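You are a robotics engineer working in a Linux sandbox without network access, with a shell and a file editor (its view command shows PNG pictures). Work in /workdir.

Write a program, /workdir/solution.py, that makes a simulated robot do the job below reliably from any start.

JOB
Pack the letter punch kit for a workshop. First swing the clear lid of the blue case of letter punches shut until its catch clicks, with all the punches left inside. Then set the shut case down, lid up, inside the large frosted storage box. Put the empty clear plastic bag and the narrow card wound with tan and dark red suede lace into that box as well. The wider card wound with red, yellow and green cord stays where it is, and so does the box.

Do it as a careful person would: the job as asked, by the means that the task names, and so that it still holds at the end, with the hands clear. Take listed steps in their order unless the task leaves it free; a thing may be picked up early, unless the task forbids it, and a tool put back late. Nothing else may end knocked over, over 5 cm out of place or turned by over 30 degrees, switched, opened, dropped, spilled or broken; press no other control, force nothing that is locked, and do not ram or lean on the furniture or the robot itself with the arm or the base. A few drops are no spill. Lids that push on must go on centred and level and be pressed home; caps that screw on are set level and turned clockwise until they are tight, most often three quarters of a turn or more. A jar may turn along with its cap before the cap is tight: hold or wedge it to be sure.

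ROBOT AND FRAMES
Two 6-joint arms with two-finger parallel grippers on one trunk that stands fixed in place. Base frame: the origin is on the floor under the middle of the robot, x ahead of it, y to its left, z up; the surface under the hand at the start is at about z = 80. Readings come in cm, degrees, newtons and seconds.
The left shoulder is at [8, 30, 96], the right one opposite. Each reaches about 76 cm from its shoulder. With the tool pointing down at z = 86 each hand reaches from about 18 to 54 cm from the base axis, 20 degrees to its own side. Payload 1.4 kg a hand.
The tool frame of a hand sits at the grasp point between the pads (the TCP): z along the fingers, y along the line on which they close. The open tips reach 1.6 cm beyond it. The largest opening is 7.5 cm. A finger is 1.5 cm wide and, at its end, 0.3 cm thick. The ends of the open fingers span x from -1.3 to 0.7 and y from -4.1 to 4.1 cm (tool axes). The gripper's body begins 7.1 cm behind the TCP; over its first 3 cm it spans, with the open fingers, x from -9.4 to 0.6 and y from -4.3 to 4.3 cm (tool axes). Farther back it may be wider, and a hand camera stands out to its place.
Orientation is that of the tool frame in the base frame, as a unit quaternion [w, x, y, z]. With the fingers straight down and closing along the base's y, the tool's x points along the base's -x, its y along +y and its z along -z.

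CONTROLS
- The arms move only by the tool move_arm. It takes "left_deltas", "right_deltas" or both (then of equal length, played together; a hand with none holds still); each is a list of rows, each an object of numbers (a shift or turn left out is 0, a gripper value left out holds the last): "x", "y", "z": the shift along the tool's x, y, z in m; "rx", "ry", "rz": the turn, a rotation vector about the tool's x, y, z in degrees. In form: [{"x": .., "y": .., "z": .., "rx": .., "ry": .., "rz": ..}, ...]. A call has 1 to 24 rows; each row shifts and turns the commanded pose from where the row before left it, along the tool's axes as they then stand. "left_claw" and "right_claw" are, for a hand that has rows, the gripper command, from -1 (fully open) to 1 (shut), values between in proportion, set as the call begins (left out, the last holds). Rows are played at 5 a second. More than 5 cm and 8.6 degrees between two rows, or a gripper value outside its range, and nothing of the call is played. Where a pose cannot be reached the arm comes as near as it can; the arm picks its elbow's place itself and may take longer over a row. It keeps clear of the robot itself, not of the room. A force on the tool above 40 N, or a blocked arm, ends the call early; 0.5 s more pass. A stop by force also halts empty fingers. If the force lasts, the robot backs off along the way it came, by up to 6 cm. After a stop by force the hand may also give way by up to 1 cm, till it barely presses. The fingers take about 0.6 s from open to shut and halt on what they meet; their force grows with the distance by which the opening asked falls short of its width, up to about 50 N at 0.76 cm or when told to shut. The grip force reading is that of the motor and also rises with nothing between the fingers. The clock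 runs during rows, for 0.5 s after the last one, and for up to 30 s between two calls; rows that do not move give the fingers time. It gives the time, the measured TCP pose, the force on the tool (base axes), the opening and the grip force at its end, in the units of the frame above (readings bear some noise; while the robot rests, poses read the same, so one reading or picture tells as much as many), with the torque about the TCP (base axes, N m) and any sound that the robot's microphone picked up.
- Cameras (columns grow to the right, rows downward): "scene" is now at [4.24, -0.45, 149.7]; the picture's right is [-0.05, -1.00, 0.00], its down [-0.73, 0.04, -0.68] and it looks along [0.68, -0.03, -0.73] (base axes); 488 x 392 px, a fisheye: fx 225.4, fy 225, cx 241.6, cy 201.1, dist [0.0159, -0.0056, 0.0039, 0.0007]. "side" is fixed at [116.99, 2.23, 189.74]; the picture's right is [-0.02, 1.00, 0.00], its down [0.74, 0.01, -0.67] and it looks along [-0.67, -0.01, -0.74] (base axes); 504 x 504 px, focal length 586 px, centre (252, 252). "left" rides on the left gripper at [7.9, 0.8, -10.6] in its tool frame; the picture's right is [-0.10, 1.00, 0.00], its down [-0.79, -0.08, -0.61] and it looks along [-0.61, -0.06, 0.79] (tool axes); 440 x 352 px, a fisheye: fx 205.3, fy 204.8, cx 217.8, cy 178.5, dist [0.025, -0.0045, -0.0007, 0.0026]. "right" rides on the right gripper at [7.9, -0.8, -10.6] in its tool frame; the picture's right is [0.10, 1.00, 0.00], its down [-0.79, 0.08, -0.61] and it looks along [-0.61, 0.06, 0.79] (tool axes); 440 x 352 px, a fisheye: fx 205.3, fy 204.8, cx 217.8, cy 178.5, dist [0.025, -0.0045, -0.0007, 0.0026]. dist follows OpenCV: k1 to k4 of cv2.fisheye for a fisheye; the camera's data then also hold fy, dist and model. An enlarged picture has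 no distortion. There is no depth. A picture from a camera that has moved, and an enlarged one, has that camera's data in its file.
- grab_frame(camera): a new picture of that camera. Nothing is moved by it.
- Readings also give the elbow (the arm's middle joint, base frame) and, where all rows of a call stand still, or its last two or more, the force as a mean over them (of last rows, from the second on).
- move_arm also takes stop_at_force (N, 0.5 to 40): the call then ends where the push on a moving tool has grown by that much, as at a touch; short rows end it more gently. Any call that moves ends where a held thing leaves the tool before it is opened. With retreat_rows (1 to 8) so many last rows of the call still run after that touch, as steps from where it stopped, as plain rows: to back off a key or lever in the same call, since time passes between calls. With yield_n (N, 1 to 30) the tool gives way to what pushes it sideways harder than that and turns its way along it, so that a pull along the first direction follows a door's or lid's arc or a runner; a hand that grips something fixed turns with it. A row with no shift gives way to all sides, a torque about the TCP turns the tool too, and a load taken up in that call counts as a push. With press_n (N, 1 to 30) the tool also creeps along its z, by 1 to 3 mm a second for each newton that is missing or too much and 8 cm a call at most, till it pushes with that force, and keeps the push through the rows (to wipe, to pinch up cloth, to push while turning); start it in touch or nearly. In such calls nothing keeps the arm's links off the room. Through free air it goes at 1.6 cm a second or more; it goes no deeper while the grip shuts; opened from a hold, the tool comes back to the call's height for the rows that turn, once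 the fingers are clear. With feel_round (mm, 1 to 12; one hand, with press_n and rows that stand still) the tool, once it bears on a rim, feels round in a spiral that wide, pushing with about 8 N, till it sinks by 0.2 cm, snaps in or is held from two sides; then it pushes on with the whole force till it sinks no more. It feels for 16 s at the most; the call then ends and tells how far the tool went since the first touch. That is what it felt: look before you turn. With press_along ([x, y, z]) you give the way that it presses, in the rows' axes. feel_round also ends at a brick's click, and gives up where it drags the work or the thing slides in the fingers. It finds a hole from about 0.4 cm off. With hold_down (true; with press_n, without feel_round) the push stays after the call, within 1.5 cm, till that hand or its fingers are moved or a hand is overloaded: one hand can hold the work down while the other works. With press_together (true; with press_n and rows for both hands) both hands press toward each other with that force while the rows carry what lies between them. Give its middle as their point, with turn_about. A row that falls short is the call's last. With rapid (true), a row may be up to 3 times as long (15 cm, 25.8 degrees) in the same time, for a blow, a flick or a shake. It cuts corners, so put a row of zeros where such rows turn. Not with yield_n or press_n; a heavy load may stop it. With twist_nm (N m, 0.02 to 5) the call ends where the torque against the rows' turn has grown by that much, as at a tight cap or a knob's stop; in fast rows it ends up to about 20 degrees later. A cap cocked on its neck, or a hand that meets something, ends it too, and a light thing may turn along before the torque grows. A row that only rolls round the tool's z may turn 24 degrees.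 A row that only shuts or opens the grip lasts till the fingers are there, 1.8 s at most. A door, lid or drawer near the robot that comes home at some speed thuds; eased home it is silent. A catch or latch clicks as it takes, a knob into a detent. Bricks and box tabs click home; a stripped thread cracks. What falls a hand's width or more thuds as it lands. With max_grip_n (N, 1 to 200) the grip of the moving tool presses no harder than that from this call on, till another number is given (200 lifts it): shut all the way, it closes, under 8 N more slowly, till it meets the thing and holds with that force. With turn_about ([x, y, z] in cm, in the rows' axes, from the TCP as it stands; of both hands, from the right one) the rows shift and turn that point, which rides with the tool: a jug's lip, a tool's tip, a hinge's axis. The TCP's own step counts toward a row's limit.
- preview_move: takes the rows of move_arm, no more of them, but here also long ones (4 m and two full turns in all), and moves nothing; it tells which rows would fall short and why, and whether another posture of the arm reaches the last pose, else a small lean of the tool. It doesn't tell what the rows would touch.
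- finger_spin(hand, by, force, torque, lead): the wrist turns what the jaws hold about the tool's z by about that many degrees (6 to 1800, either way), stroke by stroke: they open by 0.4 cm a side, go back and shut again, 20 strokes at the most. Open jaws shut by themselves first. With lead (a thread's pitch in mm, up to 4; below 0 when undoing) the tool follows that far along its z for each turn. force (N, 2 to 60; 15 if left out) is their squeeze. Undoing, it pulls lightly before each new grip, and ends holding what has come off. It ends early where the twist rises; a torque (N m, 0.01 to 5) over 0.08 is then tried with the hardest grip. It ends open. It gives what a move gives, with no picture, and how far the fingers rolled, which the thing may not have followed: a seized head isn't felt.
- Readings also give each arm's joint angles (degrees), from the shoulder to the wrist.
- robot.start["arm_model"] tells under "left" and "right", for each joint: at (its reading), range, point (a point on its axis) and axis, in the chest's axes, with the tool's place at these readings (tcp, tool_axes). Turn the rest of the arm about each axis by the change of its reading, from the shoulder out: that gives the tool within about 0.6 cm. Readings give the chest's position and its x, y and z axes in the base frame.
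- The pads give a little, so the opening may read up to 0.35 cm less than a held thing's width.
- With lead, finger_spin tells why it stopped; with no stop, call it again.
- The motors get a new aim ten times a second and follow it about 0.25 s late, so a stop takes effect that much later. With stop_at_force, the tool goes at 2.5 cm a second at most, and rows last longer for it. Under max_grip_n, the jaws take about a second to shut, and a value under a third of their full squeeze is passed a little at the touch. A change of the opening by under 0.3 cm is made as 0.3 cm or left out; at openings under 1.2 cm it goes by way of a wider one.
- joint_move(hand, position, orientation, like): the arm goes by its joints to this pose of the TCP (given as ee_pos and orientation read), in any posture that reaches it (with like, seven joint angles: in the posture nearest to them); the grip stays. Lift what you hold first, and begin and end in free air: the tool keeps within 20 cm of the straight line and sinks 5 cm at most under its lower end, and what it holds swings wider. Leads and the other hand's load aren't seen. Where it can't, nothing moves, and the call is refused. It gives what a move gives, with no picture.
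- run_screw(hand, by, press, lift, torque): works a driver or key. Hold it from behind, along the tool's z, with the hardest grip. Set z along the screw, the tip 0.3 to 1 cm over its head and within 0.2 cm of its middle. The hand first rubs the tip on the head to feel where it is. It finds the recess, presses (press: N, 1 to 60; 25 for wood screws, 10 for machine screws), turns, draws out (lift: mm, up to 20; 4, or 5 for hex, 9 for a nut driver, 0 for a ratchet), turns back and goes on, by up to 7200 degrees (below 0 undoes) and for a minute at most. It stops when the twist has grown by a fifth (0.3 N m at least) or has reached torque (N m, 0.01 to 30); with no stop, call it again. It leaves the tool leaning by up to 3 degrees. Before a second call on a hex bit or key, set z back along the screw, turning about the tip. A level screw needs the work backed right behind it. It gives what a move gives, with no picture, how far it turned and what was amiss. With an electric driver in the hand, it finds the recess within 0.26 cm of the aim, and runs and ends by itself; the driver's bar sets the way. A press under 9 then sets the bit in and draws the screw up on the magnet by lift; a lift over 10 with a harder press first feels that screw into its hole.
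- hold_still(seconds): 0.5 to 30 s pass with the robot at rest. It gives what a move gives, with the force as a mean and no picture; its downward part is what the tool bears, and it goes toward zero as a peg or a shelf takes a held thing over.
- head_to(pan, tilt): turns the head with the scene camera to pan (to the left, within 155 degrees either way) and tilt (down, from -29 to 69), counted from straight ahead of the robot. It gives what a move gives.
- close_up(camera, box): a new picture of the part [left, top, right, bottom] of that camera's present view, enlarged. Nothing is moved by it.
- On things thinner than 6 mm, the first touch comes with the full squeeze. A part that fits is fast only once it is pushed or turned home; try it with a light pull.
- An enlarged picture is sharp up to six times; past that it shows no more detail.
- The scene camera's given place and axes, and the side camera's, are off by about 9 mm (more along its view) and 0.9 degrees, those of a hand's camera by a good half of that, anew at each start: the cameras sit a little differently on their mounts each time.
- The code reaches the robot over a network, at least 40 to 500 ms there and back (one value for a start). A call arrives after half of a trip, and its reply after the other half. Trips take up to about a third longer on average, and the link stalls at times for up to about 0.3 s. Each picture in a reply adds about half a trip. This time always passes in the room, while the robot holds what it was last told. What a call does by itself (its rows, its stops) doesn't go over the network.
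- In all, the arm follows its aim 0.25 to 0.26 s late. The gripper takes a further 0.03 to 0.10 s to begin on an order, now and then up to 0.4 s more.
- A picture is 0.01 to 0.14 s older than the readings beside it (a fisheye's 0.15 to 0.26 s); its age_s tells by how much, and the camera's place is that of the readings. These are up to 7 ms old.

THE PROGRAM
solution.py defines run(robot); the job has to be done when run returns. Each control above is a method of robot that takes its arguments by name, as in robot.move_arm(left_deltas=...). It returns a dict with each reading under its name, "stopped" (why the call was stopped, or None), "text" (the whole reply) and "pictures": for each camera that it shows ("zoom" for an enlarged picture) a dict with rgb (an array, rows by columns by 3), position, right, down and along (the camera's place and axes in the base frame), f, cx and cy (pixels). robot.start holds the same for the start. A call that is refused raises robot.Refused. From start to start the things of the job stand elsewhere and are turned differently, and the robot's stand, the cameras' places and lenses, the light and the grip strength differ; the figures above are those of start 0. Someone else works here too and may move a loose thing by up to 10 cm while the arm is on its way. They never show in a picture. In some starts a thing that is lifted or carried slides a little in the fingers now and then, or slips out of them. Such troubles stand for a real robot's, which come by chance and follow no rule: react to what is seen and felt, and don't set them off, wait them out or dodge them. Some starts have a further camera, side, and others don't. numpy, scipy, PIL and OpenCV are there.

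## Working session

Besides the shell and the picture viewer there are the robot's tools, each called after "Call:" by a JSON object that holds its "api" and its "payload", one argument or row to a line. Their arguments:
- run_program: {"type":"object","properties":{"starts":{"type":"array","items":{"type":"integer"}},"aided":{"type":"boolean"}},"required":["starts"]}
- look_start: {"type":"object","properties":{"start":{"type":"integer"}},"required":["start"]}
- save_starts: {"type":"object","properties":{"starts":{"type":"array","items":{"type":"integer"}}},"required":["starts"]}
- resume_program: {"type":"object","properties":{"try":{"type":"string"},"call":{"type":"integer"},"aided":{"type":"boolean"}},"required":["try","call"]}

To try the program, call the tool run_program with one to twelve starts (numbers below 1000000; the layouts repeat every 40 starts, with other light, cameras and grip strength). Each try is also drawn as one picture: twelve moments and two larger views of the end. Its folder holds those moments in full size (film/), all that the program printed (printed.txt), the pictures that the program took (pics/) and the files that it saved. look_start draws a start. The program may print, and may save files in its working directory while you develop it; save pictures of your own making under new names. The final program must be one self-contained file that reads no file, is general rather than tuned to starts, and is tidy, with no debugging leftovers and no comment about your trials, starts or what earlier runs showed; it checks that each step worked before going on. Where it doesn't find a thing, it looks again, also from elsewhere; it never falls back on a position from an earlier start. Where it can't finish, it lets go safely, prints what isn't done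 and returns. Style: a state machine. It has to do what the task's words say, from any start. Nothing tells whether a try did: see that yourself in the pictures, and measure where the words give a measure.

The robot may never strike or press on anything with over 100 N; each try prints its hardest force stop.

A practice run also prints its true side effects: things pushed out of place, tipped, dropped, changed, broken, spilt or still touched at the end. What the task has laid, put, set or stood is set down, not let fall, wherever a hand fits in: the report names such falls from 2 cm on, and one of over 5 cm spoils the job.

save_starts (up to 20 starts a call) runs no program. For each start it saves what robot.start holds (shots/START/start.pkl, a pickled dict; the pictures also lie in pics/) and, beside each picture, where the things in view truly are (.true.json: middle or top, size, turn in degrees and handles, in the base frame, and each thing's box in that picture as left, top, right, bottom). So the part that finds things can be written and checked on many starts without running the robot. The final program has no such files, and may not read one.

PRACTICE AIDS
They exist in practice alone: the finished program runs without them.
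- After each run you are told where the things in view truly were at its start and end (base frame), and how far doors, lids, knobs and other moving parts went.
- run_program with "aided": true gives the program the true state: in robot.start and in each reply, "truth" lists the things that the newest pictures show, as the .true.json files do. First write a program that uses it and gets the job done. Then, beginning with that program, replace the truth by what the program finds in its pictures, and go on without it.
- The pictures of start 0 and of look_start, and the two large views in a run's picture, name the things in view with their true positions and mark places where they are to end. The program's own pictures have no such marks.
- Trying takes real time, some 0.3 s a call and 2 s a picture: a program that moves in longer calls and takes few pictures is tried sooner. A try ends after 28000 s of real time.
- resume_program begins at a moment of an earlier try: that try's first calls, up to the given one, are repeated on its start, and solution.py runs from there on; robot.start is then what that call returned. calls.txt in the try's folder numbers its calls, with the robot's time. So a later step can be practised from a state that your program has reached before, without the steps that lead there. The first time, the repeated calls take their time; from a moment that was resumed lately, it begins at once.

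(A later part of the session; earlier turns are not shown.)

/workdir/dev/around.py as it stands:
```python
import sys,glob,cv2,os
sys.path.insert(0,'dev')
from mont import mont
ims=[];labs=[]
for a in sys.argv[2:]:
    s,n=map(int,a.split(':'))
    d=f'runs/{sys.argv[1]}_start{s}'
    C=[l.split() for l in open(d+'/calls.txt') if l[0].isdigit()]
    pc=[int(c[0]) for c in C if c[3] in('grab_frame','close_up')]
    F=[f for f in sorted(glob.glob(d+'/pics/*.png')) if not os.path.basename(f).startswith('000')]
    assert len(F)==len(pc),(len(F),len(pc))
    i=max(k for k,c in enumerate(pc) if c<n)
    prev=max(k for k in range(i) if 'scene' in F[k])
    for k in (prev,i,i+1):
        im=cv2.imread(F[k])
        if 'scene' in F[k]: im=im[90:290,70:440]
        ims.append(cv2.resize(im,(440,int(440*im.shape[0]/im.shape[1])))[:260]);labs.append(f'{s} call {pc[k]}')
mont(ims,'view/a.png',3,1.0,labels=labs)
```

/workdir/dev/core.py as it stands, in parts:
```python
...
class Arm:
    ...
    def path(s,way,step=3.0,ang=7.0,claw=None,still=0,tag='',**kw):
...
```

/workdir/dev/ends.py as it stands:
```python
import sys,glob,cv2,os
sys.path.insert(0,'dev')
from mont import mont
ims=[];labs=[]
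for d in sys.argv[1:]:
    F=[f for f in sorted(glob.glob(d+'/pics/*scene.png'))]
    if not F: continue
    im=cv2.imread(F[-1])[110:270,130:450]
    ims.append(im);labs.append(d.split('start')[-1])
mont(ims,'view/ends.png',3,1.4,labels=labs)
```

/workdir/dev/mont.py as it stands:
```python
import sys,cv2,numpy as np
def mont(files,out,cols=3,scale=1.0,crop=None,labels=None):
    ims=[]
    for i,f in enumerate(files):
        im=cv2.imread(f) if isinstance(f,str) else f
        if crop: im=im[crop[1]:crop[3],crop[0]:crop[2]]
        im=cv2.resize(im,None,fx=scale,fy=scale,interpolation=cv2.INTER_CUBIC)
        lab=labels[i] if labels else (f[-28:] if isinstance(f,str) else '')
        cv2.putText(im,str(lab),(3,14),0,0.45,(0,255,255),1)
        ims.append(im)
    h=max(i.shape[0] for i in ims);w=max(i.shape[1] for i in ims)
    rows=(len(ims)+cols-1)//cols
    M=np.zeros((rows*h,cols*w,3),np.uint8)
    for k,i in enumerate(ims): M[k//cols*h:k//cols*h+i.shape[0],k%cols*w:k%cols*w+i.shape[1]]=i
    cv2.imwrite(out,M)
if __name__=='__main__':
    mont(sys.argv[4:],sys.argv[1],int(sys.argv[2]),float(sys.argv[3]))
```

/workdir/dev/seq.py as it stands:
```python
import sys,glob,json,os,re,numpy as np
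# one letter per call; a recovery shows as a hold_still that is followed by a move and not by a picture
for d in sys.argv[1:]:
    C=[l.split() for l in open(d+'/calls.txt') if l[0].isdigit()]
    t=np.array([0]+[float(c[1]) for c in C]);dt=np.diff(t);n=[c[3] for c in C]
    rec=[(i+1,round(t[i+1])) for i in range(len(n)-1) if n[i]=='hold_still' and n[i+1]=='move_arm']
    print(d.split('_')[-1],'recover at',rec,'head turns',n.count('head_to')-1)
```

View /workdir/view/ends.png

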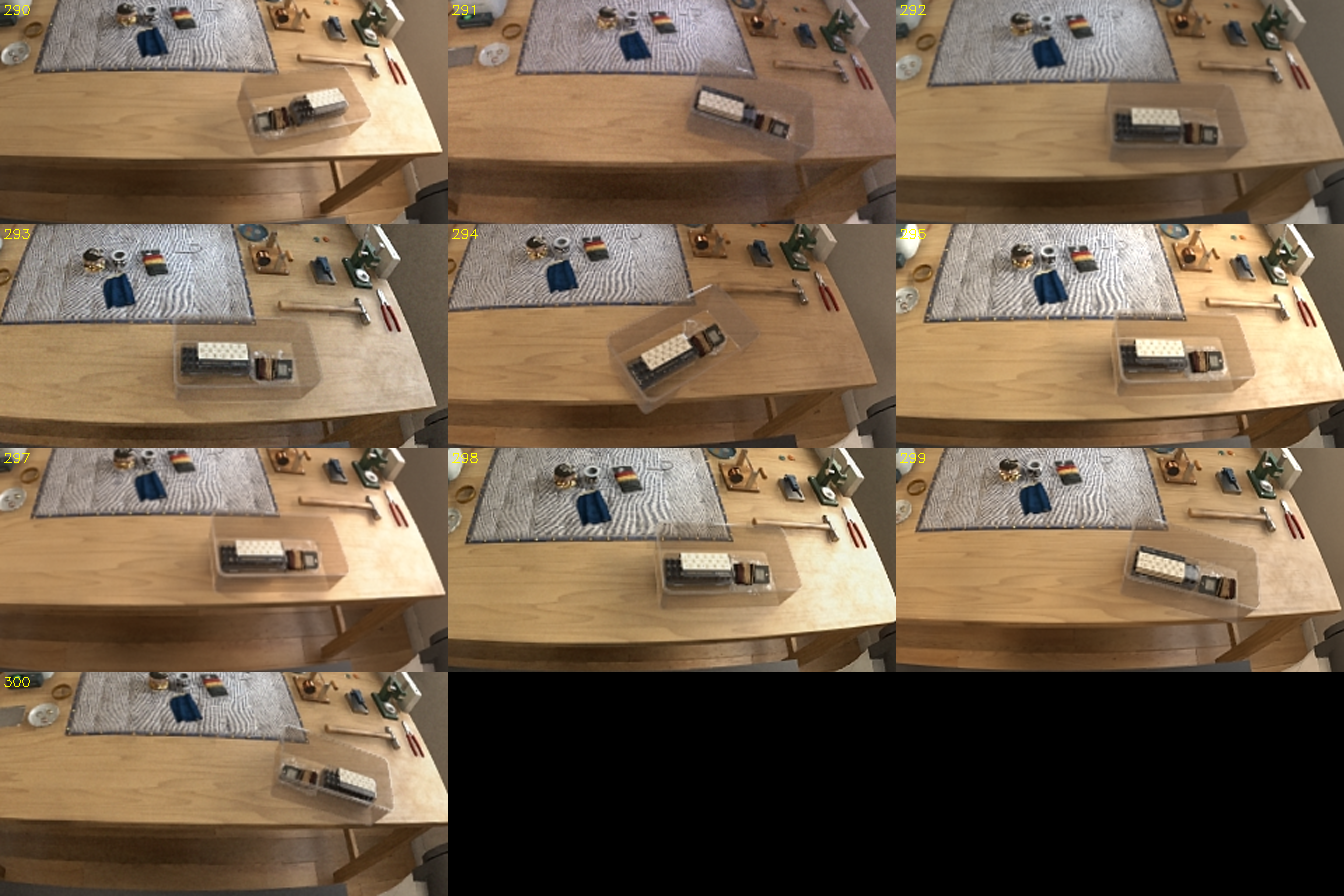

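```bash
cd /workdir; sed -n '72,100p' runs/048_start294/calls.txt | tr '\n' ';'; echo; python3 dev/around.py 048 294:92; python3 - <<'E'
import glob,os,sys,cv2
sys.path.insert(0,'dev')
from mont import mont
d='runs/048_start294'
C=[l.split() for l in open(d+'/calls.txt') if l[0].isdigit()]
pc=[int(c[0]) for c in C if c[3] in('grab_frame','close_up')]
F=[f for f in sorted(glob.glob(d+'/pics/*.png')) if not os.path.basename(f).startswith('000')]
sel=[(c,f) for c,f in zip(pc,F) if 40<=c<=100 and ('scene' in f or c>=72)]
ims=[]
for c,f in sel:
    im=cv2.imread(f)
    if 'scene' in f: im=im[90:290,70:440]
    ims.append(cv2.resize(im,(330,int(330*im.shape[0]/im.shape[1])))[:260])
mont(ims,'view/a.png',4,1.0,labels=[c for c,f in sel])
E
```

```text
72 134.7 s move_arm;73 135.9 s hold_still;74 136.1 s close_up;75 138.1 s move_arm;76 139.4 s hold_still;77 139.6 s close_up;78 141.2 s move_arm;79 142.5 s hold_still;80 142.7 s close_up;81 144.3 s move_arm;82 145.6 s hold_still;83 145.8 s close_up;84 147.6 s move_arm;85 149.1 s move_arm;86 150.6 s move_arm;87 152.2 s move_arm;88 153.7 s move_arm;89 155.2 s move_arm;90 157.3 s move_arm;91 159.6 s move_arm;92 161.3 s hold_still;93 163.6 s move_arm;94 165.6 s move_arm;95 169.5 s move_arm;96 173.4 s move_arm;97 173.6 s grab_frame;98 173.9 s close_up;99 177.6 s close_up;100 179.8 s close_up;
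```

View /workdir/view/a.png

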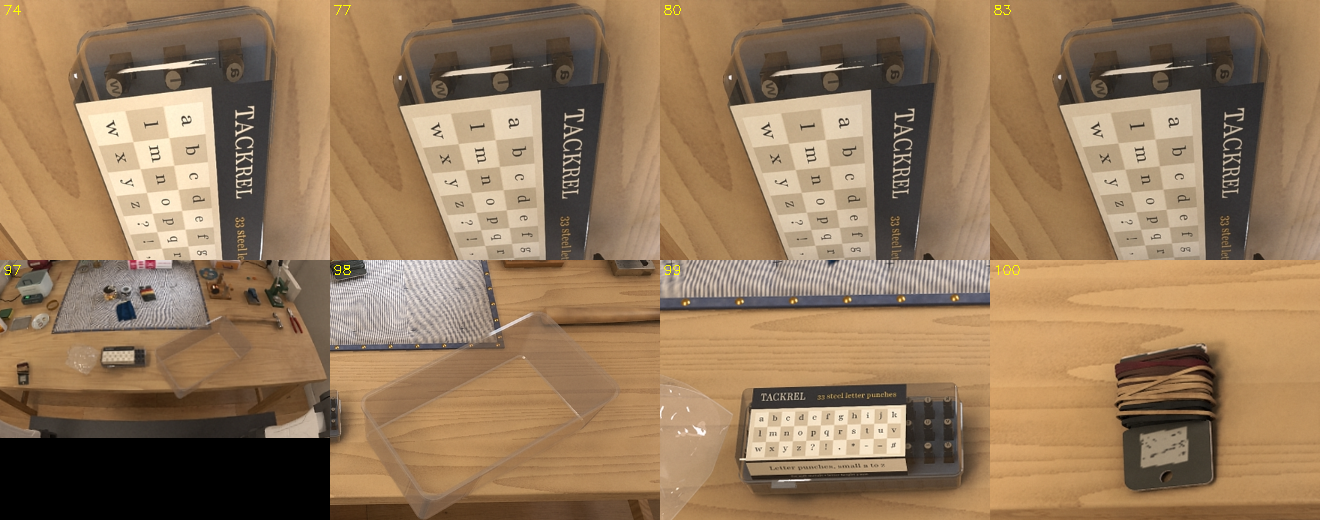

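Call:
{"api": "run_program", "payload": {
  "starts": [301,302,303,304,305,307,308,310,311,312,313,314]
}}

```text
start 301: the program ran to its end; ended at 530 s after 255 calls; force stops 0; side effects: none; picture: runs/049_start301/film.png
truly, at the start (base frame, cm): punch case lid middle [54.1, 5.0, 85.7], turned to 105.0 degrees (shut 0.0, open 105.0); letter punch case middle [47.3, 5.0, 81.4], turned -90.0 degrees; frosted storage box top [49.3, -28.9, 80.3], turned -101.0 degrees; clear cord bag middle [47.5, 24.0, 81.2]; frosted storage box middle [49.3, -28.9, 85.2], turned -101.0 degrees; suede lace card middle [42.5, 35.2, 81.2], turned -88.0 degrees; letter punch middle [45.5, 12.5, 82.6], turned -90.0 degrees; letter punch middle [47.5, 12.5, 82.6], turned -90.0 degrees; letter punch middle [45.5, 11.0, 82.6], turned -90.0 degrees; letter punch middle [49.5, 12.5, 82.6], turned -90.0 degrees; letter punch middle [47.5, 11.0, 82.6], turned -90.0 degrees; letter punch middle [45.5, 9.5, 82.6], turned -90.0 degrees; letter punch middle [49.5, 11.0, 82.6], turned -90.0 degrees; letter punch middle [47.5, 9.5, 82.6], turned -90.0 degrees; letter punch middle [49.5, 9.5, 82.6], turned -90.0 degrees; letter punch middle [45.5, 8.0, 82.6], turned -90.0 degrees
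truly, at the end (base frame, cm): punch case lid middle [51.4, -22.9, 85.1], turned to -0.0 degrees (shut 0.0, open 105.0); letter punch case middle [51.2, -22.9, 81.8], turned -103.0 degrees; frosted storage box top [49.3, -29.0, 80.3], turned -101.0 degrees; clear cord bag middle [47.3, -40.8, 81.3]; frosted storage box middle [49.3, -29.0, 85.2], turned -101.0 degrees; suede lace card middle [47.1, -36.6, 81.7], turned 165.0 degrees
truly, parts that move: punch case lid turns from 0 (shut) to 105 (open) degrees: 105 at the start, -0 to 105 on the way, -0 at the end; coil winder crank turns from 0 (shut) to 360 (open) degrees: 0 at the start, 0 to 0 on the way, 0 at the end
The kit is packed.

start 302: the program ran to its end; ended at 456 s after 227 calls; force stops 0; side effects: none; picture: runs/049_start302/film.png
truly, at the start (base frame, cm): punch case lid middle [49.1, -15.0, 85.7], turned to 105.0 degrees (shut 0.0, open 105.0); letter punch case middle [42.3, -15.0, 81.4], turned -90.0 degrees; frosted storage box top [39.5, -51.9, 80.3], turned 102.0 degrees; clear cord bag middle [42.5, 4.0, 81.2]; frosted storage box middle [39.5, -51.9, 85.2], turned 102.0 degrees; suede lace card middle [47.3, 22.2, 81.2], turned -61.0 degrees; letter punch middle [42.5, -22.5, 82.6], turned -90.0 degrees; letter punch middle [44.5, -22.5, 82.6], turned -90.0 degrees; letter punch middle [40.5, -15.0, 82.6], turned -90.0 degrees; letter punch middle [42.5, -16.5, 82.6], turned -90.0 degrees; letter punch middle [44.5, -18.0, 82.6], turned -90.0 degrees; letter punch middle [42.5, -15.0, 82.6], turned -90.0 degrees; letter punch middle [40.5, -13.5, 82.6], turned -90.0 degrees; letter punch middle [44.5, -16.5, 82.6], turned -90.0 degrees; letter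 punch middle [42.5, -13.5, 82.6], turned -90.0 degrees; letter punch middle [44.5, -15.0, 82.6], turned -90.0 degrees
truly, at the end (base frame, cm): punch case lid middle [41.8, -58.7, 85.1], turned to -0.0 degrees (shut 0.0, open 105.0); letter punch case middle [42.0, -58.6, 81.8], turned 103.0 degrees; frosted storage box top [39.5, -51.9, 80.3], turned 102.0 degrees; clear cord bag middle [36.6, -45.4, 81.0]; frosted storage box middle [39.5, -51.9, 85.2], turned 102.0 degrees; suede lace card middle [37.6, -43.5, 81.9], turned -172.0 degrees; letter punch middle [38.1, -51.8, 83.0], turned 103.0 degrees; letter punch middle [38.5, -53.3, 83.0], turned 103.0 degrees; letter punch middle [38.8, -54.7, 83.0], turned 103.0 degrees; letter punch middle [39.1, -56.2, 83.0], turned 103.0 degrees; letter punch middle [39.5, -57.7, 83.0], turned 103.0 degrees; letter punch middle [40.1, -51.4, 83.0], turned 103.0 degrees; letter punch middle [39.8, -59.1, 83.0], turned 103.0 degrees; letter punch middle [40.4, -52.8, 83.0], turned 103.0 degrees; letter punch middle [40.1, -60.6, 83.0], turned 103.0 degrees; letter punch middle [40.8, -54.3, 83.0], turned 103.0 degrees
truly, parts that move: punch case lid turns from 0 (shut) to 105 (open) degrees: 105 at the start, -0 to 105 on the way, -0 at the end; coil winder crank turns from 0 (shut) to 360 (open) degrees: 0 at the start, 0 to 0 on the way, 0 at the end; copper wire reel turns from 0 (shut) to 360 (open) degrees: 0 at the start, 0 to 0 on the way, 0 at the end; spray bottle trigger turns from 0 (shut) to 20 (open) degrees: -0 at the start, -0 to -0 on the way, -0 at the end
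The kit is packed.

start 303: the program ran to its end; ended at 798 s after 366 calls; force stops 0; side effects: none; picture: runs/049_start303/film.png
truly, at the start (base frame, cm): punch case lid middle [49.1, 10.0, 85.7], turned to 105.0 degrees (shut 0.0, open 105.0); letter punch case middle [42.3, 10.0, 81.4], turned -90.0 degrees; frosted storage box top [37.2, -17.5, 80.3], turned 94.0 degrees; clear cord bag middle [42.5, 29.0, 81.2]; frosted storage box middle [37.2, -17.5, 85.2], turned 94.0 degrees; suede lace card middle [46.8, 52.7, 81.2], turned 156.0 degrees; letter punch middle [40.5, 17.5, 82.6], turned -90.0 degrees; letter punch middle [42.5, 17.5, 82.6], turned -90.0 degrees; letter punch middle [44.5, 17.5, 82.6], turned -90.0 degrees; letter punch middle [40.5, 16.0, 82.6], turned -90.0 degrees; letter punch middle [42.5, 16.0, 82.6], turned -90.0 degrees; letter punch middle [44.5, 16.0, 82.6], turned -90.0 degrees; letter punch middle [40.5, 14.5, 82.6], turned -90.0 degrees; letter punch middle [42.5, 14.5, 82.6], turned -90.0 degrees; letter punch middle [44.5, 14.5, 82.6], turned -90.0 degrees; letter punch middle [40.5, 13.0, 82.6], turned -90.0 degrees
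truly, at the end (base frame, cm): punch case lid middle [37.8, -24.7, 85.1], turned to -0.0 degrees (shut 0.0, open 105.0); letter punch case middle [37.6, -24.7, 81.8], turned -85.0 degrees; frosted storage box top [37.2, -17.5, 80.3], turned 94.0 degrees; clear cord bag middle [38.0, -10.2, 80.8]; frosted storage box middle [37.2, -17.5, 85.2], turned 94.0 degrees; suede lace card middle [36.2, -9.3, 81.7], turned 1.0 degrees
truly, parts that move: punch case lid turns from 0 (shut) to 105 (open) degrees: 105 at the start, -0 to 105 on the way, -0 at the end; coil winder crank turns from 0 (shut) to 360 (open) degrees: 0 at the start, 0 to 0 on the way, 0 at the end; copper wire reel turns from 0 (shut) to 360 (open) degrees: 0 at the start, 0 to 0 on the way, 0 at the end; punch guide turns from 0 (shut) to 100 (open) degrees: -0 at the start, -0 to -0 on the way, -0 at the end; spray bottle trigger turns from 0 (shut) to 20 (open) degrees: -0 at the start, -0 to -0 on the way, -0 at the end; ultrasonic cleaner lid turns from 0 (shut) to 98 (open) degrees: -0 at the start, -0 to -0 on the way, -0 at the end
The kit is packed.

start 304: the program ran to its end; ended at 516 s after 255 calls; force stops 0; side effects: none; picture: runs/049_start304/film.png
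truly, at the start (base frame, cm): punch case lid middle [49.1, 5.0, 85.7], turned to 105.0 degrees (shut 0.0, open 105.0); letter punch case middle [42.3, 5.0, 81.4], turned -90.0 degrees; frosted storage box top [39.0, -28.8, 80.3], turned 71.0 degrees; clear cord bag middle [42.5, 24.0, 81.2]; frosted storage box middle [39.0, -28.8, 85.2], turned 71.0 degrees; suede lace card middle [45.8, 43.9, 81.2], turned -146.0 degrees; letter punch middle [40.5, 12.5, 82.6], turned -90.0 degrees; letter punch middle [42.5, 12.5, 82.6], turned -90.0 degrees; letter punch middle [44.5, 12.5, 82.6], turned -90.0 degrees; letter punch middle [40.5, 11.0, 82.6], turned -90.0 degrees; letter punch middle [42.5, 11.0, 82.6], turned -90.0 degrees; letter punch middle [44.5, 11.0, 82.6], turned -90.0 degrees; letter punch middle [40.5, 9.5, 82.6], turned -90.0 degrees; letter punch middle [42.5, 9.5, 82.6], turned -90.0 degrees; letter punch middle [44.5, 9.5, 82.6], turned -90.0 degrees; letter punch middle [40.5, 8.0, 82.6], turned -90.0 degrees
truly, at the end (base frame, cm): punch case lid middle [41.3, -23.3, 85.1], turned to -0.0 degrees (shut 0.0, open 105.0); letter punch case middle [41.1, -23.3, 81.8], turned -109.0 degrees; frosted storage box top [39.0, -28.8, 80.3], turned 71.0 degrees; clear cord bag middle [37.1, -37.2, 80.8]; frosted storage box middle [39.0, -28.8, 85.2], turned 71.0 degrees; suede lace card middle [36.0, -37.8, 81.8], turned -23.0 degrees; letter punch middle [37.0, -29.8, 83.0], turned -109.0 degrees; letter punch middle [38.9, -30.4, 83.0], turned -109.0 degrees; letter punch middle [37.5, -28.4, 83.0], turned -109.0 degrees; letter punch middle [39.4, -29.0, 83.0], turned -109.0 degrees; letter punch middle [40.8, -31.1, 83.0], turned -109.0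 degrees; letter punch middle [38.0, -26.9, 83.0], turned -109.0 degrees
truly, parts that move: punch case lid turns from 0 (shut) to 105 (open) degrees: 105 at the start, -0 to 105 on the way, -0 at the end; coil winder crank turns from 0 (shut) to 360 (open) degrees: 0 at the start, 0 to 0 on the way, 0 at the end; spray bottle trigger turns from 0 (shut) to 20 (open) degrees: -0 at the start, -0 to -0 on the way, -0 at the end; ultrasonic cleaner start key slides from 0 (shut) to 2 (open) mm: -0 at the start, -0 to -0 on the way, -0 at the end
The kit is packed.

start 305: the program ran to its end; ended at 509 s after 253 calls; force stops 0; side effects: none; picture: runs/049_start305/film.png
truly, at the start (base frame, cm): punch case lid middle [49.1, 10.0, 85.7], turned to 105.0 degrees (shut 0.0, open 105.0); letter punch case middle [42.3, 10.0, 81.4], turned -90.0 degrees; frosted storage box top [42.5, -27.1, 80.3], turned 103.0 degrees; clear cord bag middle [42.5, 29.0, 81.2]; frosted storage box middle [42.5, -27.1, 85.2], turned 103.0 degrees; suede lace card middle [47.3, 50.3, 81.2], turned 50.0 degrees; letter punch middle [40.5, 17.5, 82.6], turned -90.0 degrees; letter punch middle [42.5, 17.5, 82.6], turned -90.0 degrees; letter punch middle [44.5, 17.5, 82.6], turned -90.0 degrees; letter punch middle [40.5, 16.0, 82.6], turned -90.0 degrees; letter punch middle [42.5, 16.0, 82.6], turned -90.0 degrees; letter punch middle [44.5, 16.0, 82.6], turned -90.0 degrees; letter punch middle [40.5, 14.5, 82.6], turned -90.0 degrees; letter punch middle [42.5, 14.5, 82.6], turned -90.0 degrees; letter punch middle [44.5, 14.5, 82.6], turned -90.0 degrees; letter punch middle [40.5, 13.0, 82.6], turned -90.0 degrees
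truly, at the end (base frame, cm): punch case lid middle [42.0, -20.9, 85.1], turned to -0.0 degrees (shut 0.0, open 105.0); letter punch case middle [41.9, -21.0, 81.8], turned -78.0 degrees; frosted storage box top [42.5, -27.1, 80.3], turned 103.0 degrees; clear cord bag middle [47.8, -35.3, 80.9]; frosted storage box middle [42.5, -27.1, 85.2], turned 103.0 degrees; suede lace card middle [44.0, -36.1, 81.7], turned -171.0 degrees
truly, parts that move: punch case lid turns from 0 (shut) to 105 (open) degrees: 105 at the start, -0 to 105 on the way, -0 at the end; coil winder crank turns from 0 (shut) to 360 (open) degrees: 0 at the start, 0 to 0 on the way, 0 at the end; copper wire reel turns from 0 (shut) to 360 (open) degrees: 0 at the start, 0 to 0 on the way, 0 at the end; ultrasonic cleaner start key slides from 0 (shut) to 2 (open) mm: -0 at the start, -0 to -0 on the way, -0 at the end; spray bottle trigger turns from 0 (shut) to 20 (open) degrees: -0 at the start, -0 to -0 on the way, -0 at the end; punch guide turns from 0 (shut) to 100 (open) degrees: -0 at the start, -0 to -0 on the way, -0 at the end
The kit is packed.

start 307: the program ran to its end; ended at 524 s after 252 calls; force stops 0; side effects: none; picture: runs/049_start307/film.png
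truly, at the start (base frame, cm): punch case lid middle [49.1, 5.0, 85.7], turned to 105.0 degrees (shut 0.0, open 105.0); letter punch case middle [42.3, 5.0, 81.4], turned -90.0 degrees; frosted storage box top [40.6, -32.1, 80.3], turned -105.0 degrees; clear cord bag middle [42.5, 24.0, 81.2]; frosted storage box middle [40.6, -32.1, 85.2], turned -105.0 degrees; suede lace card middle [44.3, 46.1, 81.2], turned 115.0 degrees; letter punch middle [40.5, 12.5, 82.6], turned -90.0 degrees; letter punch middle [42.5, 12.5, 82.6], turned -90.0 degrees; letter punch middle [44.5, 12.5, 82.6], turned -90.0 degrees; letter punch middle [40.5, 11.0, 82.6], turned -90.0 degrees; letter punch middle [42.5, 11.0, 82.6], turned -90.0 degrees; letter punch middle [44.5, 11.0, 82.6], turned -90.0 degrees; letter punch middle [40.5, 9.5, 82.6], turned -90.0 degrees; letter punch middle [42.5, 9.5, 82.6], turned -90.0 degrees; letter punch middle [44.5, 9.5, 82.6], turned -90.0 degrees; letter punch middle [40.5, 8.0, 82.6], turned -90.0 degrees
truly, at the end (base frame, cm): punch case lid middle [42.3, -25.9, 85.1], turned to -0.0 degrees (shut 0.0, open 105.0); letter punch case middle [42.1, -25.9, 81.8], turned -106.0 degrees; frosted storage box top [40.6, -32.1, 80.3], turned -105.0 degrees; clear cord bag middle [36.4, -39.2, 80.9]; frosted storage box middle [40.6, -32.1, 85.2], turned -105.0 degrees; suede lace card middle [37.8, -41.1, 81.9], turned -17.0 degrees; letter punch middle [38.3, -32.7, 83.0], turned -106.0 degrees
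truly, parts that move: punch case lid turns from 0 (shut) to 105 (open) degrees: 105 at the start, -0 to 105 on the way, -0 at the end; coil winder crank turns from 0 (shut) to 360 (open) degrees: 0 at the start, 0 to 0 on the way, 0 at the end; copper wire reel turns from 0 (shut) to 360 (open) degrees: 0 at the start, 0 to 0 on the way, 0 at the end; punch guide turns from 0 (shut) to 100 (open) degrees: -0 at the start, -0 to -0 on the way, -0 at the end; spray bottle trigger turns from 0 (shut) to 20 (open) degrees: -0 at the start, -0 to -0 on the way, -0 at the end
The kit is packed.

start 308: the program ran to its end; ended at 432 s after 215 calls; force stops 0; side effects: none; picture: runs/049_start308/film.png
truly, at the start (base frame, cm): punch case lid middle [49.1, -15.0, 85.7], turned to 105.0 degrees (shut 0.0, open 105.0); letter punch case middle [42.3, -15.0, 81.4], turned -90.0 degrees; frosted storage box top [40.5, -53.9, 80.3], turned -72.0 degrees; clear cord bag middle [42.5, 4.0, 81.2]; frosted storage box middle [40.5, -53.9, 85.2], turned -72.0 degrees; suede lace card middle [48.3, 20.7, 81.2], turned 85.0 degrees; letter punch middle [40.5, -22.5, 82.6], turned -90.0 degrees; letter punch middle [42.5, -22.5, 82.6], turned -90.0 degrees; letter punch middle [44.5, -22.5, 82.6], turned -90.0 degrees; letter punch middle [40.5, -21.0, 82.6], turned -90.0 degrees; letter punch middle [42.5, -21.0, 82.6], turned -90.0 degrees; letter punch middle [44.5, -21.0, 82.6], turned -90.0 degrees; letter punch middle [40.5, -19.5, 82.6], turned -90.0 degrees; letter punch middle [42.5, -19.5, 82.6], turned -90.0 degrees; letter punch middle [44.5, -19.5, 82.6], turned -90.0 degrees; letter punch middle [40.5, -18.0, 82.6], turned -90.0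 degrees
truly, at the end (base frame, cm): punch case lid middle [43.3, -60.4, 85.1], turned to -0.0 degrees (shut 0.0, open 105.0); letter punch case middle [43.4, -60.3, 81.8], turned 108.0 degrees; frosted storage box top [40.5, -53.9, 80.3], turned -72.0 degrees; clear cord bag middle [37.3, -47.7, 80.8]; frosted storage box middle [40.5, -53.9, 85.2], turned -72.0 degrees; suede lace card middle [37.8, -45.7, 81.9], turned -168.0 degrees; letter punch middle [39.0, -53.9, 83.0], turned 108.0 degrees; letter punch middle [39.5, -55.3, 83.0], turned 108.0 degrees; letter punch middle [39.9, -56.7, 83.0], turned 108.0 degrees; letter punch middle [40.4, -58.2, 83.0], turned 108.0 degrees; letter punch middle [40.9, -53.3, 83.0], turned 108.0 degrees; letter punch middle [40.9, -59.6, 83.0], turned 108.0 degrees; letter punch middle [41.4, -54.7, 83.0], turned 108.0 degrees; letter punch middle [41.8, -56.1, 83.0], turned 108.0 degrees; letter punch middle [41.3, -61.0, 83.0], turned 108.0 degrees; letter punch middle [42.3, -57.6, 83.0], turned 108.0 degrees
truly, parts that move: punch case lid turns from 0 (shut) to 105 (open) degrees: 105 at the start, -0 to 105 on the way, -0 at the end; coil winder crank turns from 0 (shut) to 360 (open) degrees: 0 at the start, 0 to 0 on the way, 0 at the end; copper wire reel turns from 0 (shut) to 360 (open) degrees: 0 at the start, 0 to 0 on the way, 0 at the end; spray bottle trigger turns from 0 (shut) to 20 (open) degrees: -0 at the start, -0 to -0 on the way, -0 at the end
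The kit is packed.

start 310: the program ran to its end; ended at 554 s after 261 calls; force stops 0; side effects: none; picture: runs/049_start310/film.png
truly, at the start (base frame, cm): punch case lid middle [54.1, 0.0, 85.7], turned to 105.0 degrees (shut 0.0, open 105.0); letter punch case middle [47.3, 0.0, 81.4], turned -90.0 degrees; frosted storage box top [45.2, -38.2, 80.3], turned -83.0 degrees; clear cord bag middle [47.5, 19.0, 81.2]; frosted storage box middle [45.2, -38.2, 85.2], turned -83.0 degrees; suede lace card middle [50.1, 43.1, 81.2], turned 21.0 degrees; letter punch middle [45.5, -7.5, 82.6], turned -90.0 degrees; letter punch middle [45.5, 7.5, 82.6], turned -90.0 degrees; letter punch middle [47.5, -7.5, 82.6], turned -90.0 degrees; letter punch middle [47.5, 7.5, 82.6], turned -90.0 degrees; letter punch middle [49.5, -7.5, 82.6], turned -90.0 degrees; letter punch middle [49.5, 7.5, 82.6], turned -90.0 degrees; letter punch middle [45.5, -6.0, 82.6], turned -90.0 degrees; letter punch middle [45.5, 6.0, 82.6], turned -90.0 degrees; letter punch middle [47.5, -6.0, 82.6], turned -90.0 degrees; letter punch middle [47.5, 6.0, 82.6], turned -90.0 degrees
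truly, at the end (base frame, cm): punch case lid middle [47.2, -44.2, 85.1], turned to -0.0 degrees (shut 0.0, open 105.0); letter punch case middle [47.4, -44.2, 81.8], turned 97.0 degrees; frosted storage box top [45.3, -38.2, 80.3], turned -83.0 degrees; clear cord bag middle [42.5, -29.6, 80.8]; frosted storage box middle [45.3, -38.2, 85.2], turned -83.0 degrees; suede lace card middle [43.7, -29.5, 82.0], turned 9.0 degrees; letter punch middle [45.6, -47.4, 83.0], turned 97.0 degrees; letter punch middle [45.8, -48.9, 83.0], turned 97.0 degrees; letter punch middle [45.4, -45.9, 83.0], turned 97.0 degrees; letter punch middle [46.0, -50.4, 83.0], turned 97.0 degrees; letter punch middle [45.2, -44.4, 83.0], turned 97.0 degrees; letter punch middle [46.1, -51.9, 83.0], turned 97.0 degrees; letter punch middle [45.0, -42.9, 83.0], turned 97.0 degrees; letter punch middle [44.9, -41.5, 83.0], turned 97.0 degrees; letter punch middle [44.7, -40.0, 83.0], turned 97.0 degrees; letter punch middle [44.5, -38.5, 83.0], turned 97.0 degrees
truly, parts that move: punch case lid turns from 0 (shut) to 105 (open) degrees: 105 at the start, -0 to 105 on the way, -0 at the end; coil winder crank turns from 0 (shut) to 360 (open) degrees: 0 at the start, 0 to 0 on the way, 0 at the end; spray bottle trigger turns from 0 (shut) to 20 (open) degrees: -0 at the start, -0 to -0 on the way, -0 at the end; ultrasonic cleaner start key slides from 0 (shut) to 2 (open) mm: -0 at the start, -0 to -0 on the way, -0 at the end; copper wire reel turns from 0 (shut) to 360 (open) degrees: 0 at the start, 0 to 0 on the way, 0 at the end
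The kit is packed.

start 311: the program ran to its end; ended at 487 s after 254 calls; force stops 0; side effects: none; picture: runs/049_start311/film.png
truly, at the start (base frame, cm): punch case lid middle [44.1, 5.0, 85.7], turned to 105.0 degrees (shut 0.0, open 105.0); letter punch case middle [37.3, 5.0, 81.4], turned -90.0 degrees; frosted storage box top [38.0, -23.5, 80.3], turned -102.0 degrees; clear cord bag middle [37.5, 24.0, 81.2]; frosted storage box middle [38.0, -23.5, 85.2], turned -102.0 degrees; suede lace card middle [39.0, 43.8, 81.2], turned -159.0 degrees; letter punch middle [39.5, 12.5, 82.6], turned -90.0 degrees; letter punch middle [37.5, 12.5, 82.6], turned -90.0 degrees; letter punch middle [35.5, 12.5, 82.6], turned -90.0 degrees; letter punch middle [39.5, 11.0, 82.6], turned -90.0 degrees; letter punch middle [37.5, 11.0, 82.6], turned -90.0 degrees; letter punch middle [35.5, 11.0, 82.6], turned -90.0 degrees; letter punch middle [39.5, 9.5, 82.6], turned -90.0 degrees; letter punch middle [37.5, 9.5, 82.6], turned -90.0 degrees; letter punch middle [35.5, 9.5, 82.6], turned -90.0 degrees; letter punch middle [39.5, 8.0, 82.6], turned -90.0 degrees
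truly, at the end (base frame, cm): punch case lid middle [39.9, -17.1, 85.1], turned to -0.0 degrees (shut 0.0, open 105.0); letter punch case middle [40.0, -17.1, 81.8], turned 86.0 degrees; frosted storage box top [38.0, -23.5, 80.3], turned -102.0 degrees; clear cord bag middle [34.9, -31.5, 80.8]; frosted storage box middle [38.0, -23.5, 85.2], turned -102.0 degrees; suede lace card middle [34.8, -31.8, 81.7], turned 163.0 degrees
truly, parts that move: punch case lid turns from 0 (shut) to 105 (open) degrees: 105 at the start, -0 to 105 on the way, -0 at the end; coil winder crank turns from 0 (shut) to 360 (open) degrees: 0 at the start, 0 to 0 on the way, 0 at the end; spray bottle trigger turns from 0 (shut) to 20 (open) degrees: -0 at the start, -0 to -0 on the way, -0 at the end; ultrasonic cleaner start key slides from 0 (shut) to 2 (open) mm: -0 at the start, -0 to -0 on the way, -0 at the end
The kit is packed.

start 312: the program ran to its end; ended at 482 s after 253 calls; force stops 0; side effects: none; picture: runs/049_start312/film.png
truly, at the start (base frame, cm): punch case lid middle [54.1, 0.0, 85.7], turned to 105.0 degrees (shut 0.0, open 105.0); letter punch case middle [47.3, 0.0, 81.4], turned -90.0 degrees; frosted storage box top [46.9, -31.8, 80.3], turned -109.0 degrees; clear cord bag middle [47.5, 19.0, 81.2]; frosted storage box middle [46.9, -31.8, 85.2], turned -109.0 degrees; suede lace card middle [50.8, 41.1, 81.2], turned 105.0 degrees; letter punch middle [45.5, 7.5, 82.6], turned -90.0 degrees; letter punch middle [47.5, 7.5, 82.6], turned -90.0 degrees; letter punch middle [49.5, 7.5, 82.6], turned -90.0 degrees; letter punch middle [45.5, 6.0, 82.6], turned -90.0 degrees; letter punch middle [47.5, 6.0, 82.6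], turned -90.0 degrees; letter punch middle [49.5, 6.0, 82.6], turned -90.0 degrees; letter punch middle [45.5, 4.5, 82.6], turned -90.0 degrees; letter punch middle [47.5, 4.5, 82.6], turned -90.0 degrees; letter punch middle [45.5, -7.5, 82.6], turned -90.0 degrees; letter punch middle [49.5, 4.5, 82.6], turned -90.0 degrees
truly, at the end (base frame, cm): punch case lid middle [51.0, -25.9, 85.1], turned to -0.0 degrees (shut 0.0, open 105.0); letter punch case middle [50.8, -25.9, 81.8], turned -112.0 degrees; frosted storage box top [46.8, -32.0, 80.3], turned -108.0 degrees; clear cord bag middle [42.8, -39.9, 80.9]; frosted storage box middle [46.8, -32.0, 85.2], turned -108.0 degrees; suede lace card middle [43.5, -39.6, 82.0], turned 158.0 degrees
truly, parts that move: punch case lid turns from 0 (shut) to 105 (open) degrees: 105 at the start, -0 to 105 on the way, -0 at the end; coil winder crank turns from 0 (shut) to 360 (open) degrees: 0 at the start, 0 to 0 on the way, 0 at the end; copper wire reel turns from 0 (shut) to 360 (open) degrees: 0 at the start, 0 to 0 on the way, 0 at the end; spray bottle trigger turns from 0 (shut) to 20 (open) degrees: -0 at the start, -0 to -0 on the way, -0 at the end
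The kit is packed.

start 313: the program ran to its end; ended at 506 s after 266 calls; force stops 0; side effects: none; picture: runs/049_start313/film.png
truly, at the start (base frame, cm): punch case lid middle [44.1, 10.0, 85.7], turned to 105.0 degrees (shut 0.0, open 105.0); letter punch case middle [37.3, 10.0, 81.4], turned -90.0 degrees; frosted storage box top [37.9, -26.0, 80.3], turned -81.0 degrees; clear cord bag middle [37.5, 29.0, 81.2]; frosted storage box middle [37.9, -26.0, 85.2], turned -81.0 degrees; suede lace card middle [36.4, 40.7, 81.2], turned -85.0 degrees; letter punch middle [39.5, 17.5, 82.6], turned -90.0 degrees; letter punch middle [37.5, 17.5, 82.6], turned -90.0 degrees; letter punch middle [35.5, 17.5, 82.6], turned -90.0 degrees; letter punch middle [39.5, 16.0, 82.6], turned -90.0 degrees; letter punch middle [37.5, 16.0, 82.6], turned -90.0 degrees; letter punch middle [35.5, 16.0, 82.6], turned -90.0 degrees; letter punch middle [39.5, 14.5, 82.6], turned -90.0 degrees; letter punch middle [37.5, 14.5, 82.6], turned -90.0 degrees; letter punch middle [35.5, 14.5, 82.6], turned -90.0 degrees; letter punch middle [39.5, 13.0, 82.6], turned -90.0 degrees
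truly, at the end (base frame, cm): punch case lid middle [36.7, -20.0, 85.1], turned to -0.0 degrees (shut 0.0, open 105.0); letter punch case middle [36.6, -20.0, 81.8], turned -81.0 degrees; clear cord bag middle [40.0, -35.0, 80.8]; frosted storage box middle [37.9, -26.0, 85.2], turned -81.0 degrees; suede lace card middle [38.9, -34.6, 81.8], turned -178.0 degrees; letter punch middle [35.9, -27.7, 83.0], turned -81.0 degrees; letter punch middle [35.7, -26.2, 83.0], turned -81.0 degrees
truly, parts that move: punch case lid turns from 0 (shut) to 105 (open) degrees: 105 at the start, -0 to 105 on the way, -0 at the end; coil winder crank turns from 0 (shut) to 360 (open) degrees: 0 at the start, 0 to 0 on the way, 0 at the end; copper wire reel turns from 0 (shut) to 360 (open) degrees: 0 at the start, 0 to 0 on the way, 0 at the end; punch guide turns from 0 (shut) to 100 (open) degrees: -0 at the start, -0 to -0 on the way, -0 at the end
The kit is packed.

start 314: the program ran to its end; ended at 486 s after 248 calls; force stops 0; side effects: none; picture: runs/049_start314/film.png
truly, at the start (base frame, cm): punch case lid middle [49.1, 5.0, 85.7], turned to 105.0 degrees (shut 0.0, open 105.0); letter punch case middle [42.3, 5.0, 81.4], turned -90.0 degrees; frosted storage box top [39.3, -31.4, 80.3], turned 103.0 degrees; clear cord bag middle [42.5, 24.0, 81.2]; frosted storage box middle [39.3, -31.4, 85.2], turned 103.0 degrees; suede lace card middle [40.5, 50.1, 81.2], turned 49.0 degrees; letter punch middle [40.5, 12.5, 82.6], turned -90.0 degrees; letter punch middle [42.5, 12.5, 82.6], turned -90.0 degrees; letter punch middle [44.5, 12.5, 82.6], turned -90.0 degrees; letter punch middle [40.5, 11.0, 82.6], turned -90.0 degrees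; letter punch middle [42.5, 11.0, 82.6], turned -90.0 degrees; letter punch middle [44.5, 11.0, 82.6], turned -90.0 degrees; letter punch middle [40.5, 9.5, 82.6], turned -90.0 degrees; letter punch middle [42.5, 9.5, 82.6], turned -90.0 degrees; letter punch middle [44.5, 9.5, 82.6], turned -90.0 degrees; letter punch middle [40.5, 8.0, 82.6], turned -90.0 degrees
truly, at the end (base frame, cm): punch case lid middle [41.1, -37.3, 85.1], turned to -0.0 degrees (shut 0.0, open 105.0); letter punch case middle [41.3, -37.2, 81.8], turned 102.0 degrees; frosted storage box top [39.3, -31.4, 80.3], turned 103.0 degrees; clear cord bag middle [42.5, -22.3, 82.0]; frosted storage box middle [39.3, -31.4, 85.2], turned 103.0 degrees; suede lace card middle [37.5, -22.9, 81.6], turned 9.0 degrees; letter punch middle [40.4, -43.6, 83.0], turned 102.0 degrees; letter punch middle [40.7, -45.1, 83.0], turned 102.0 degrees; letter punch middle [40.1, -42.1, 83.0], turned 102.0 degrees; letter punch middle [39.7, -40.7, 83.0], turned 102.0 degrees; letter punch middle [39.4, -39.2, 83.0], turned 102.0 degrees; letter punch middle [39.1, -37.7, 83.0], turned 102.0 degrees; letter punch middle [38.8, -36.3, 83.0], turned 102.0 degrees; letter punch middle [38.4, -34.8, 83.0], turned 102.0 degrees; letter punch middle [38.1, -33.3, 83.0], turned 102.0 degrees; letter punch middle [42.4, -43.2, 83.0], turned 102.0 degrees
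truly, parts that move: punch case lid turns from 0 (shut) to 105 (open) degrees: 105 at the start, -0 to 105 on the way, -0 at the end; spray bottle trigger turns from 0 (shut) to 20 (open) degrees: -0 at the start, -0 to -0 on the way, -0 at the end
The kit is packed.
```

```bash
cd /workdir; python3 dev/seq.py runs/049_*; python3 dev/ends.py runs/049_*; python3 - <<'E'
import glob,os
for d in sorted(glob.glob('runs/04[89]_start*')):
    if not os.path.exists(d+'/calls.txt'): continue
    F=sorted(glob.glob(d+'/pics/*scene.png'))
    print(d[-3:],len(F),end=' | ')
import sys,cv2
sys.path.insert(0,'dev')
from mont import mont
d='runs/049_start303'
C=[l.split() for l in open(d+'/calls.txt') if l[0].isdigit()]
pc=[int(c[0]) for c in C if c[3] in('grab_frame','close_up')]
F=[f for f in sorted(glob.glob(d+'/pics/*.png')) if not os.path.basename(f).startswith('000')]
sel=[(c,f) for c,f in zip(pc,F) if 'scene' in f]
mont([cv2.imread(f)[110:270,80:400] for c,f in sel],'view/a.png',4,1.0,labels=[c for c,f in sel])
E
```

```text
start301 recover at [] head turns 0
start302 recover at [] head turns 0
start303 recover at [(225, 480), (251, 537), (277, 596)] head turns 0
start304 recover at [] head turns 0
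start305 recover at [] head turns 0
start307 recover at [] head turns 0
start308 recover at [] head turns 0
start310 recover at [] head turns 0
start311 recover at [] head turns 0
start312 recover at [] head turns 0
start313 recover at [] head turns 0
start314 recover at [] head turns 0
290 10 | 291 8 | 292 8 | 293 11 | 294 12 | 295 8 | 297 11 | 298 8 | 299 10 | 300 8 | 301 10 | 302 8 | 303 12 | 304 10 | 305 10 | 307 10 | 308 8 | 310 10 | 311 10 | 312 10 | 313 10 | 314 10 | 
```

View /workdir/view/ends.png

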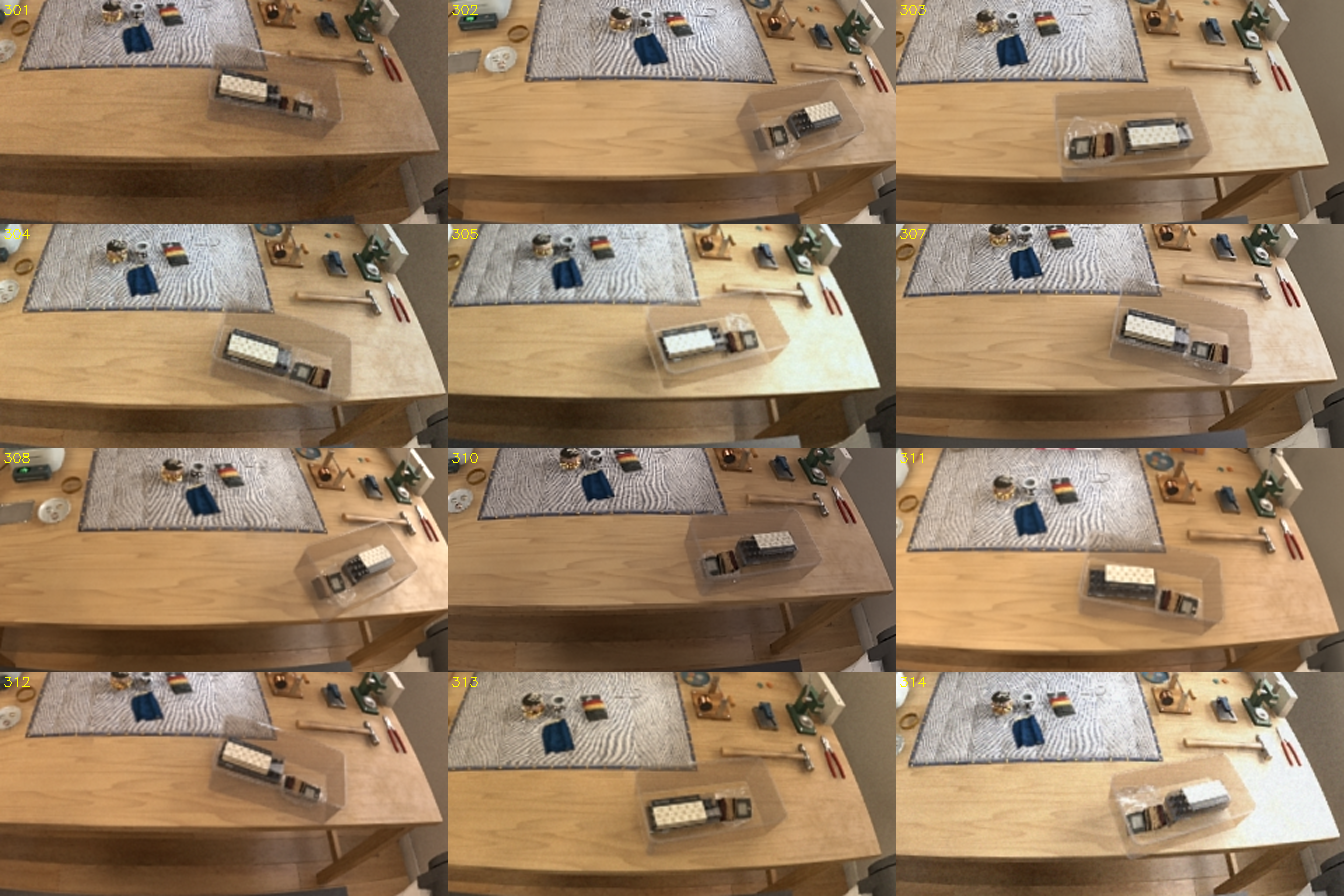

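View /workdir/view/a.png

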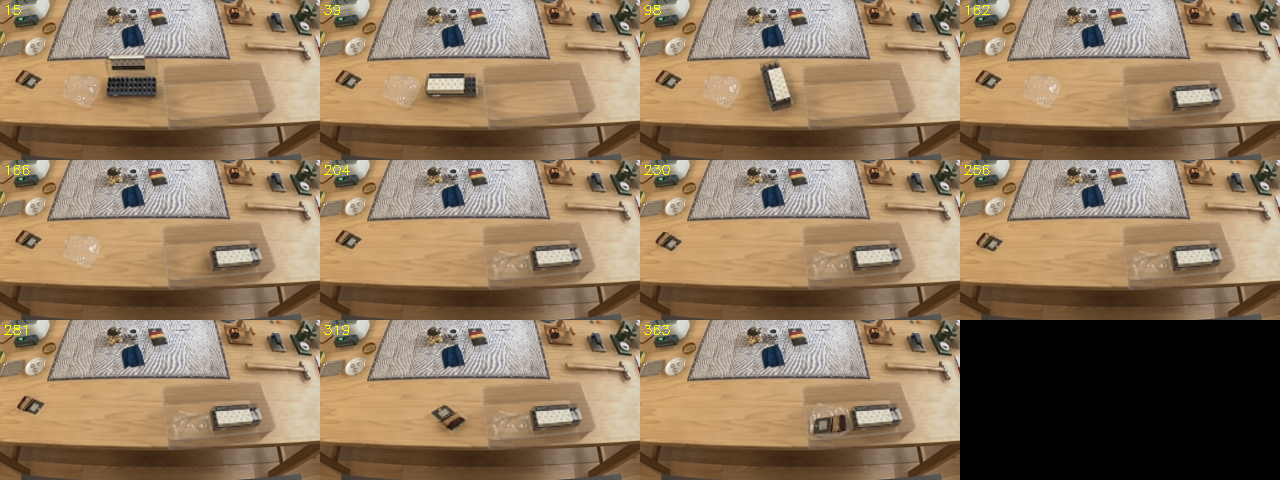

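```bash
cd /workdir; for r in 214,229 240,255 266,281 293,304; do sed -n "${r}p" runs/049_start303/calls.txt | awk '{printf "%s:%s:%s ", $1,$2,$4}'; echo; echo; done; python3 dev/around.py 049 303:225 303:251 303:277; md5sum solution.py dev/final_v6.py runs/049_start314/solution.py runs/048_start290/solution.py; grep -nE "open\(|pickle|import os|note\(|truth|start [0-9]|run [0-9]" solution.py; grep -n "^import\|^from" solution.py
```

```text
214:461.4:hold_still 215:461.8:close_up 216:464.1:move_arm 217:465.6:hold_still 218:466.0:close_up 219:468.0:move_arm 220:469.7:move_arm 221:471.4:move_arm 222:472.9:move_arm 223:476.2:move_arm 224:478.2:move_arm 225:480.1:hold_still 226:482.4:move_arm 227:484.9:move_arm 228:488.2:move_arm 229:491.5:move_arm 

240:518.1:hold_still 241:518.5:close_up 242:520.7:move_arm 243:522.2:hold_still 244:522.6:close_up 245:524.6:move_arm 246:526.3:move_arm 247:528.0:move_arm 248:529.5:move_arm 249:532.7:move_arm 250:535.5:move_arm 251:537.4:hold_still 252:539.8:move_arm 253:541.8:move_arm 254:545.2:move_arm 255:548.5:move_arm 

266:576.0:hold_still 267:576.4:close_up 268:578.6:move_arm 269:580.1:hold_still 270:580.5:close_up 271:582.5:move_arm 272:584.2:move_arm 273:585.9:move_arm 274:587.4:move_arm 275:590.7:move_arm 276:594.3:move_arm 277:596.3:hold_still 278:598.6:move_arm 279:600.7:move_arm 280:605.8:move_arm 281:606.2:grab_frame 

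293:636.2:move_arm 294:637.7:hold_still 295:638.1:close_up 296:640.1:move_arm 297:641.8:move_arm 298:643.5:move_arm 299:645.0:move_arm 300:648.1:move_arm 301:651.8:move_arm 302:653.1:move_arm 303:657.4:move_arm 304:661.7:move_arm 

7f4d7802c7418f47105acc7703ce24ed  solution.py
7f4d7802c7418f47105acc7703ce24ed  dev/final_v6.py
7f4d7802c7418f47105acc7703ce24ed  runs/049_start314/solution.py
7f4d7802c7418f47105acc7703ce24ed  runs/048_start290/solution.py
7:from collections import Counter
8:from dataclasses import dataclass, field, replace
9:from enum import Enum, auto
10:from itertools import product
12:import cv2
13:import numpy as np
14:from scipy import ndimage, optimize
15:from scipy.spatial.transform import Rotation
```

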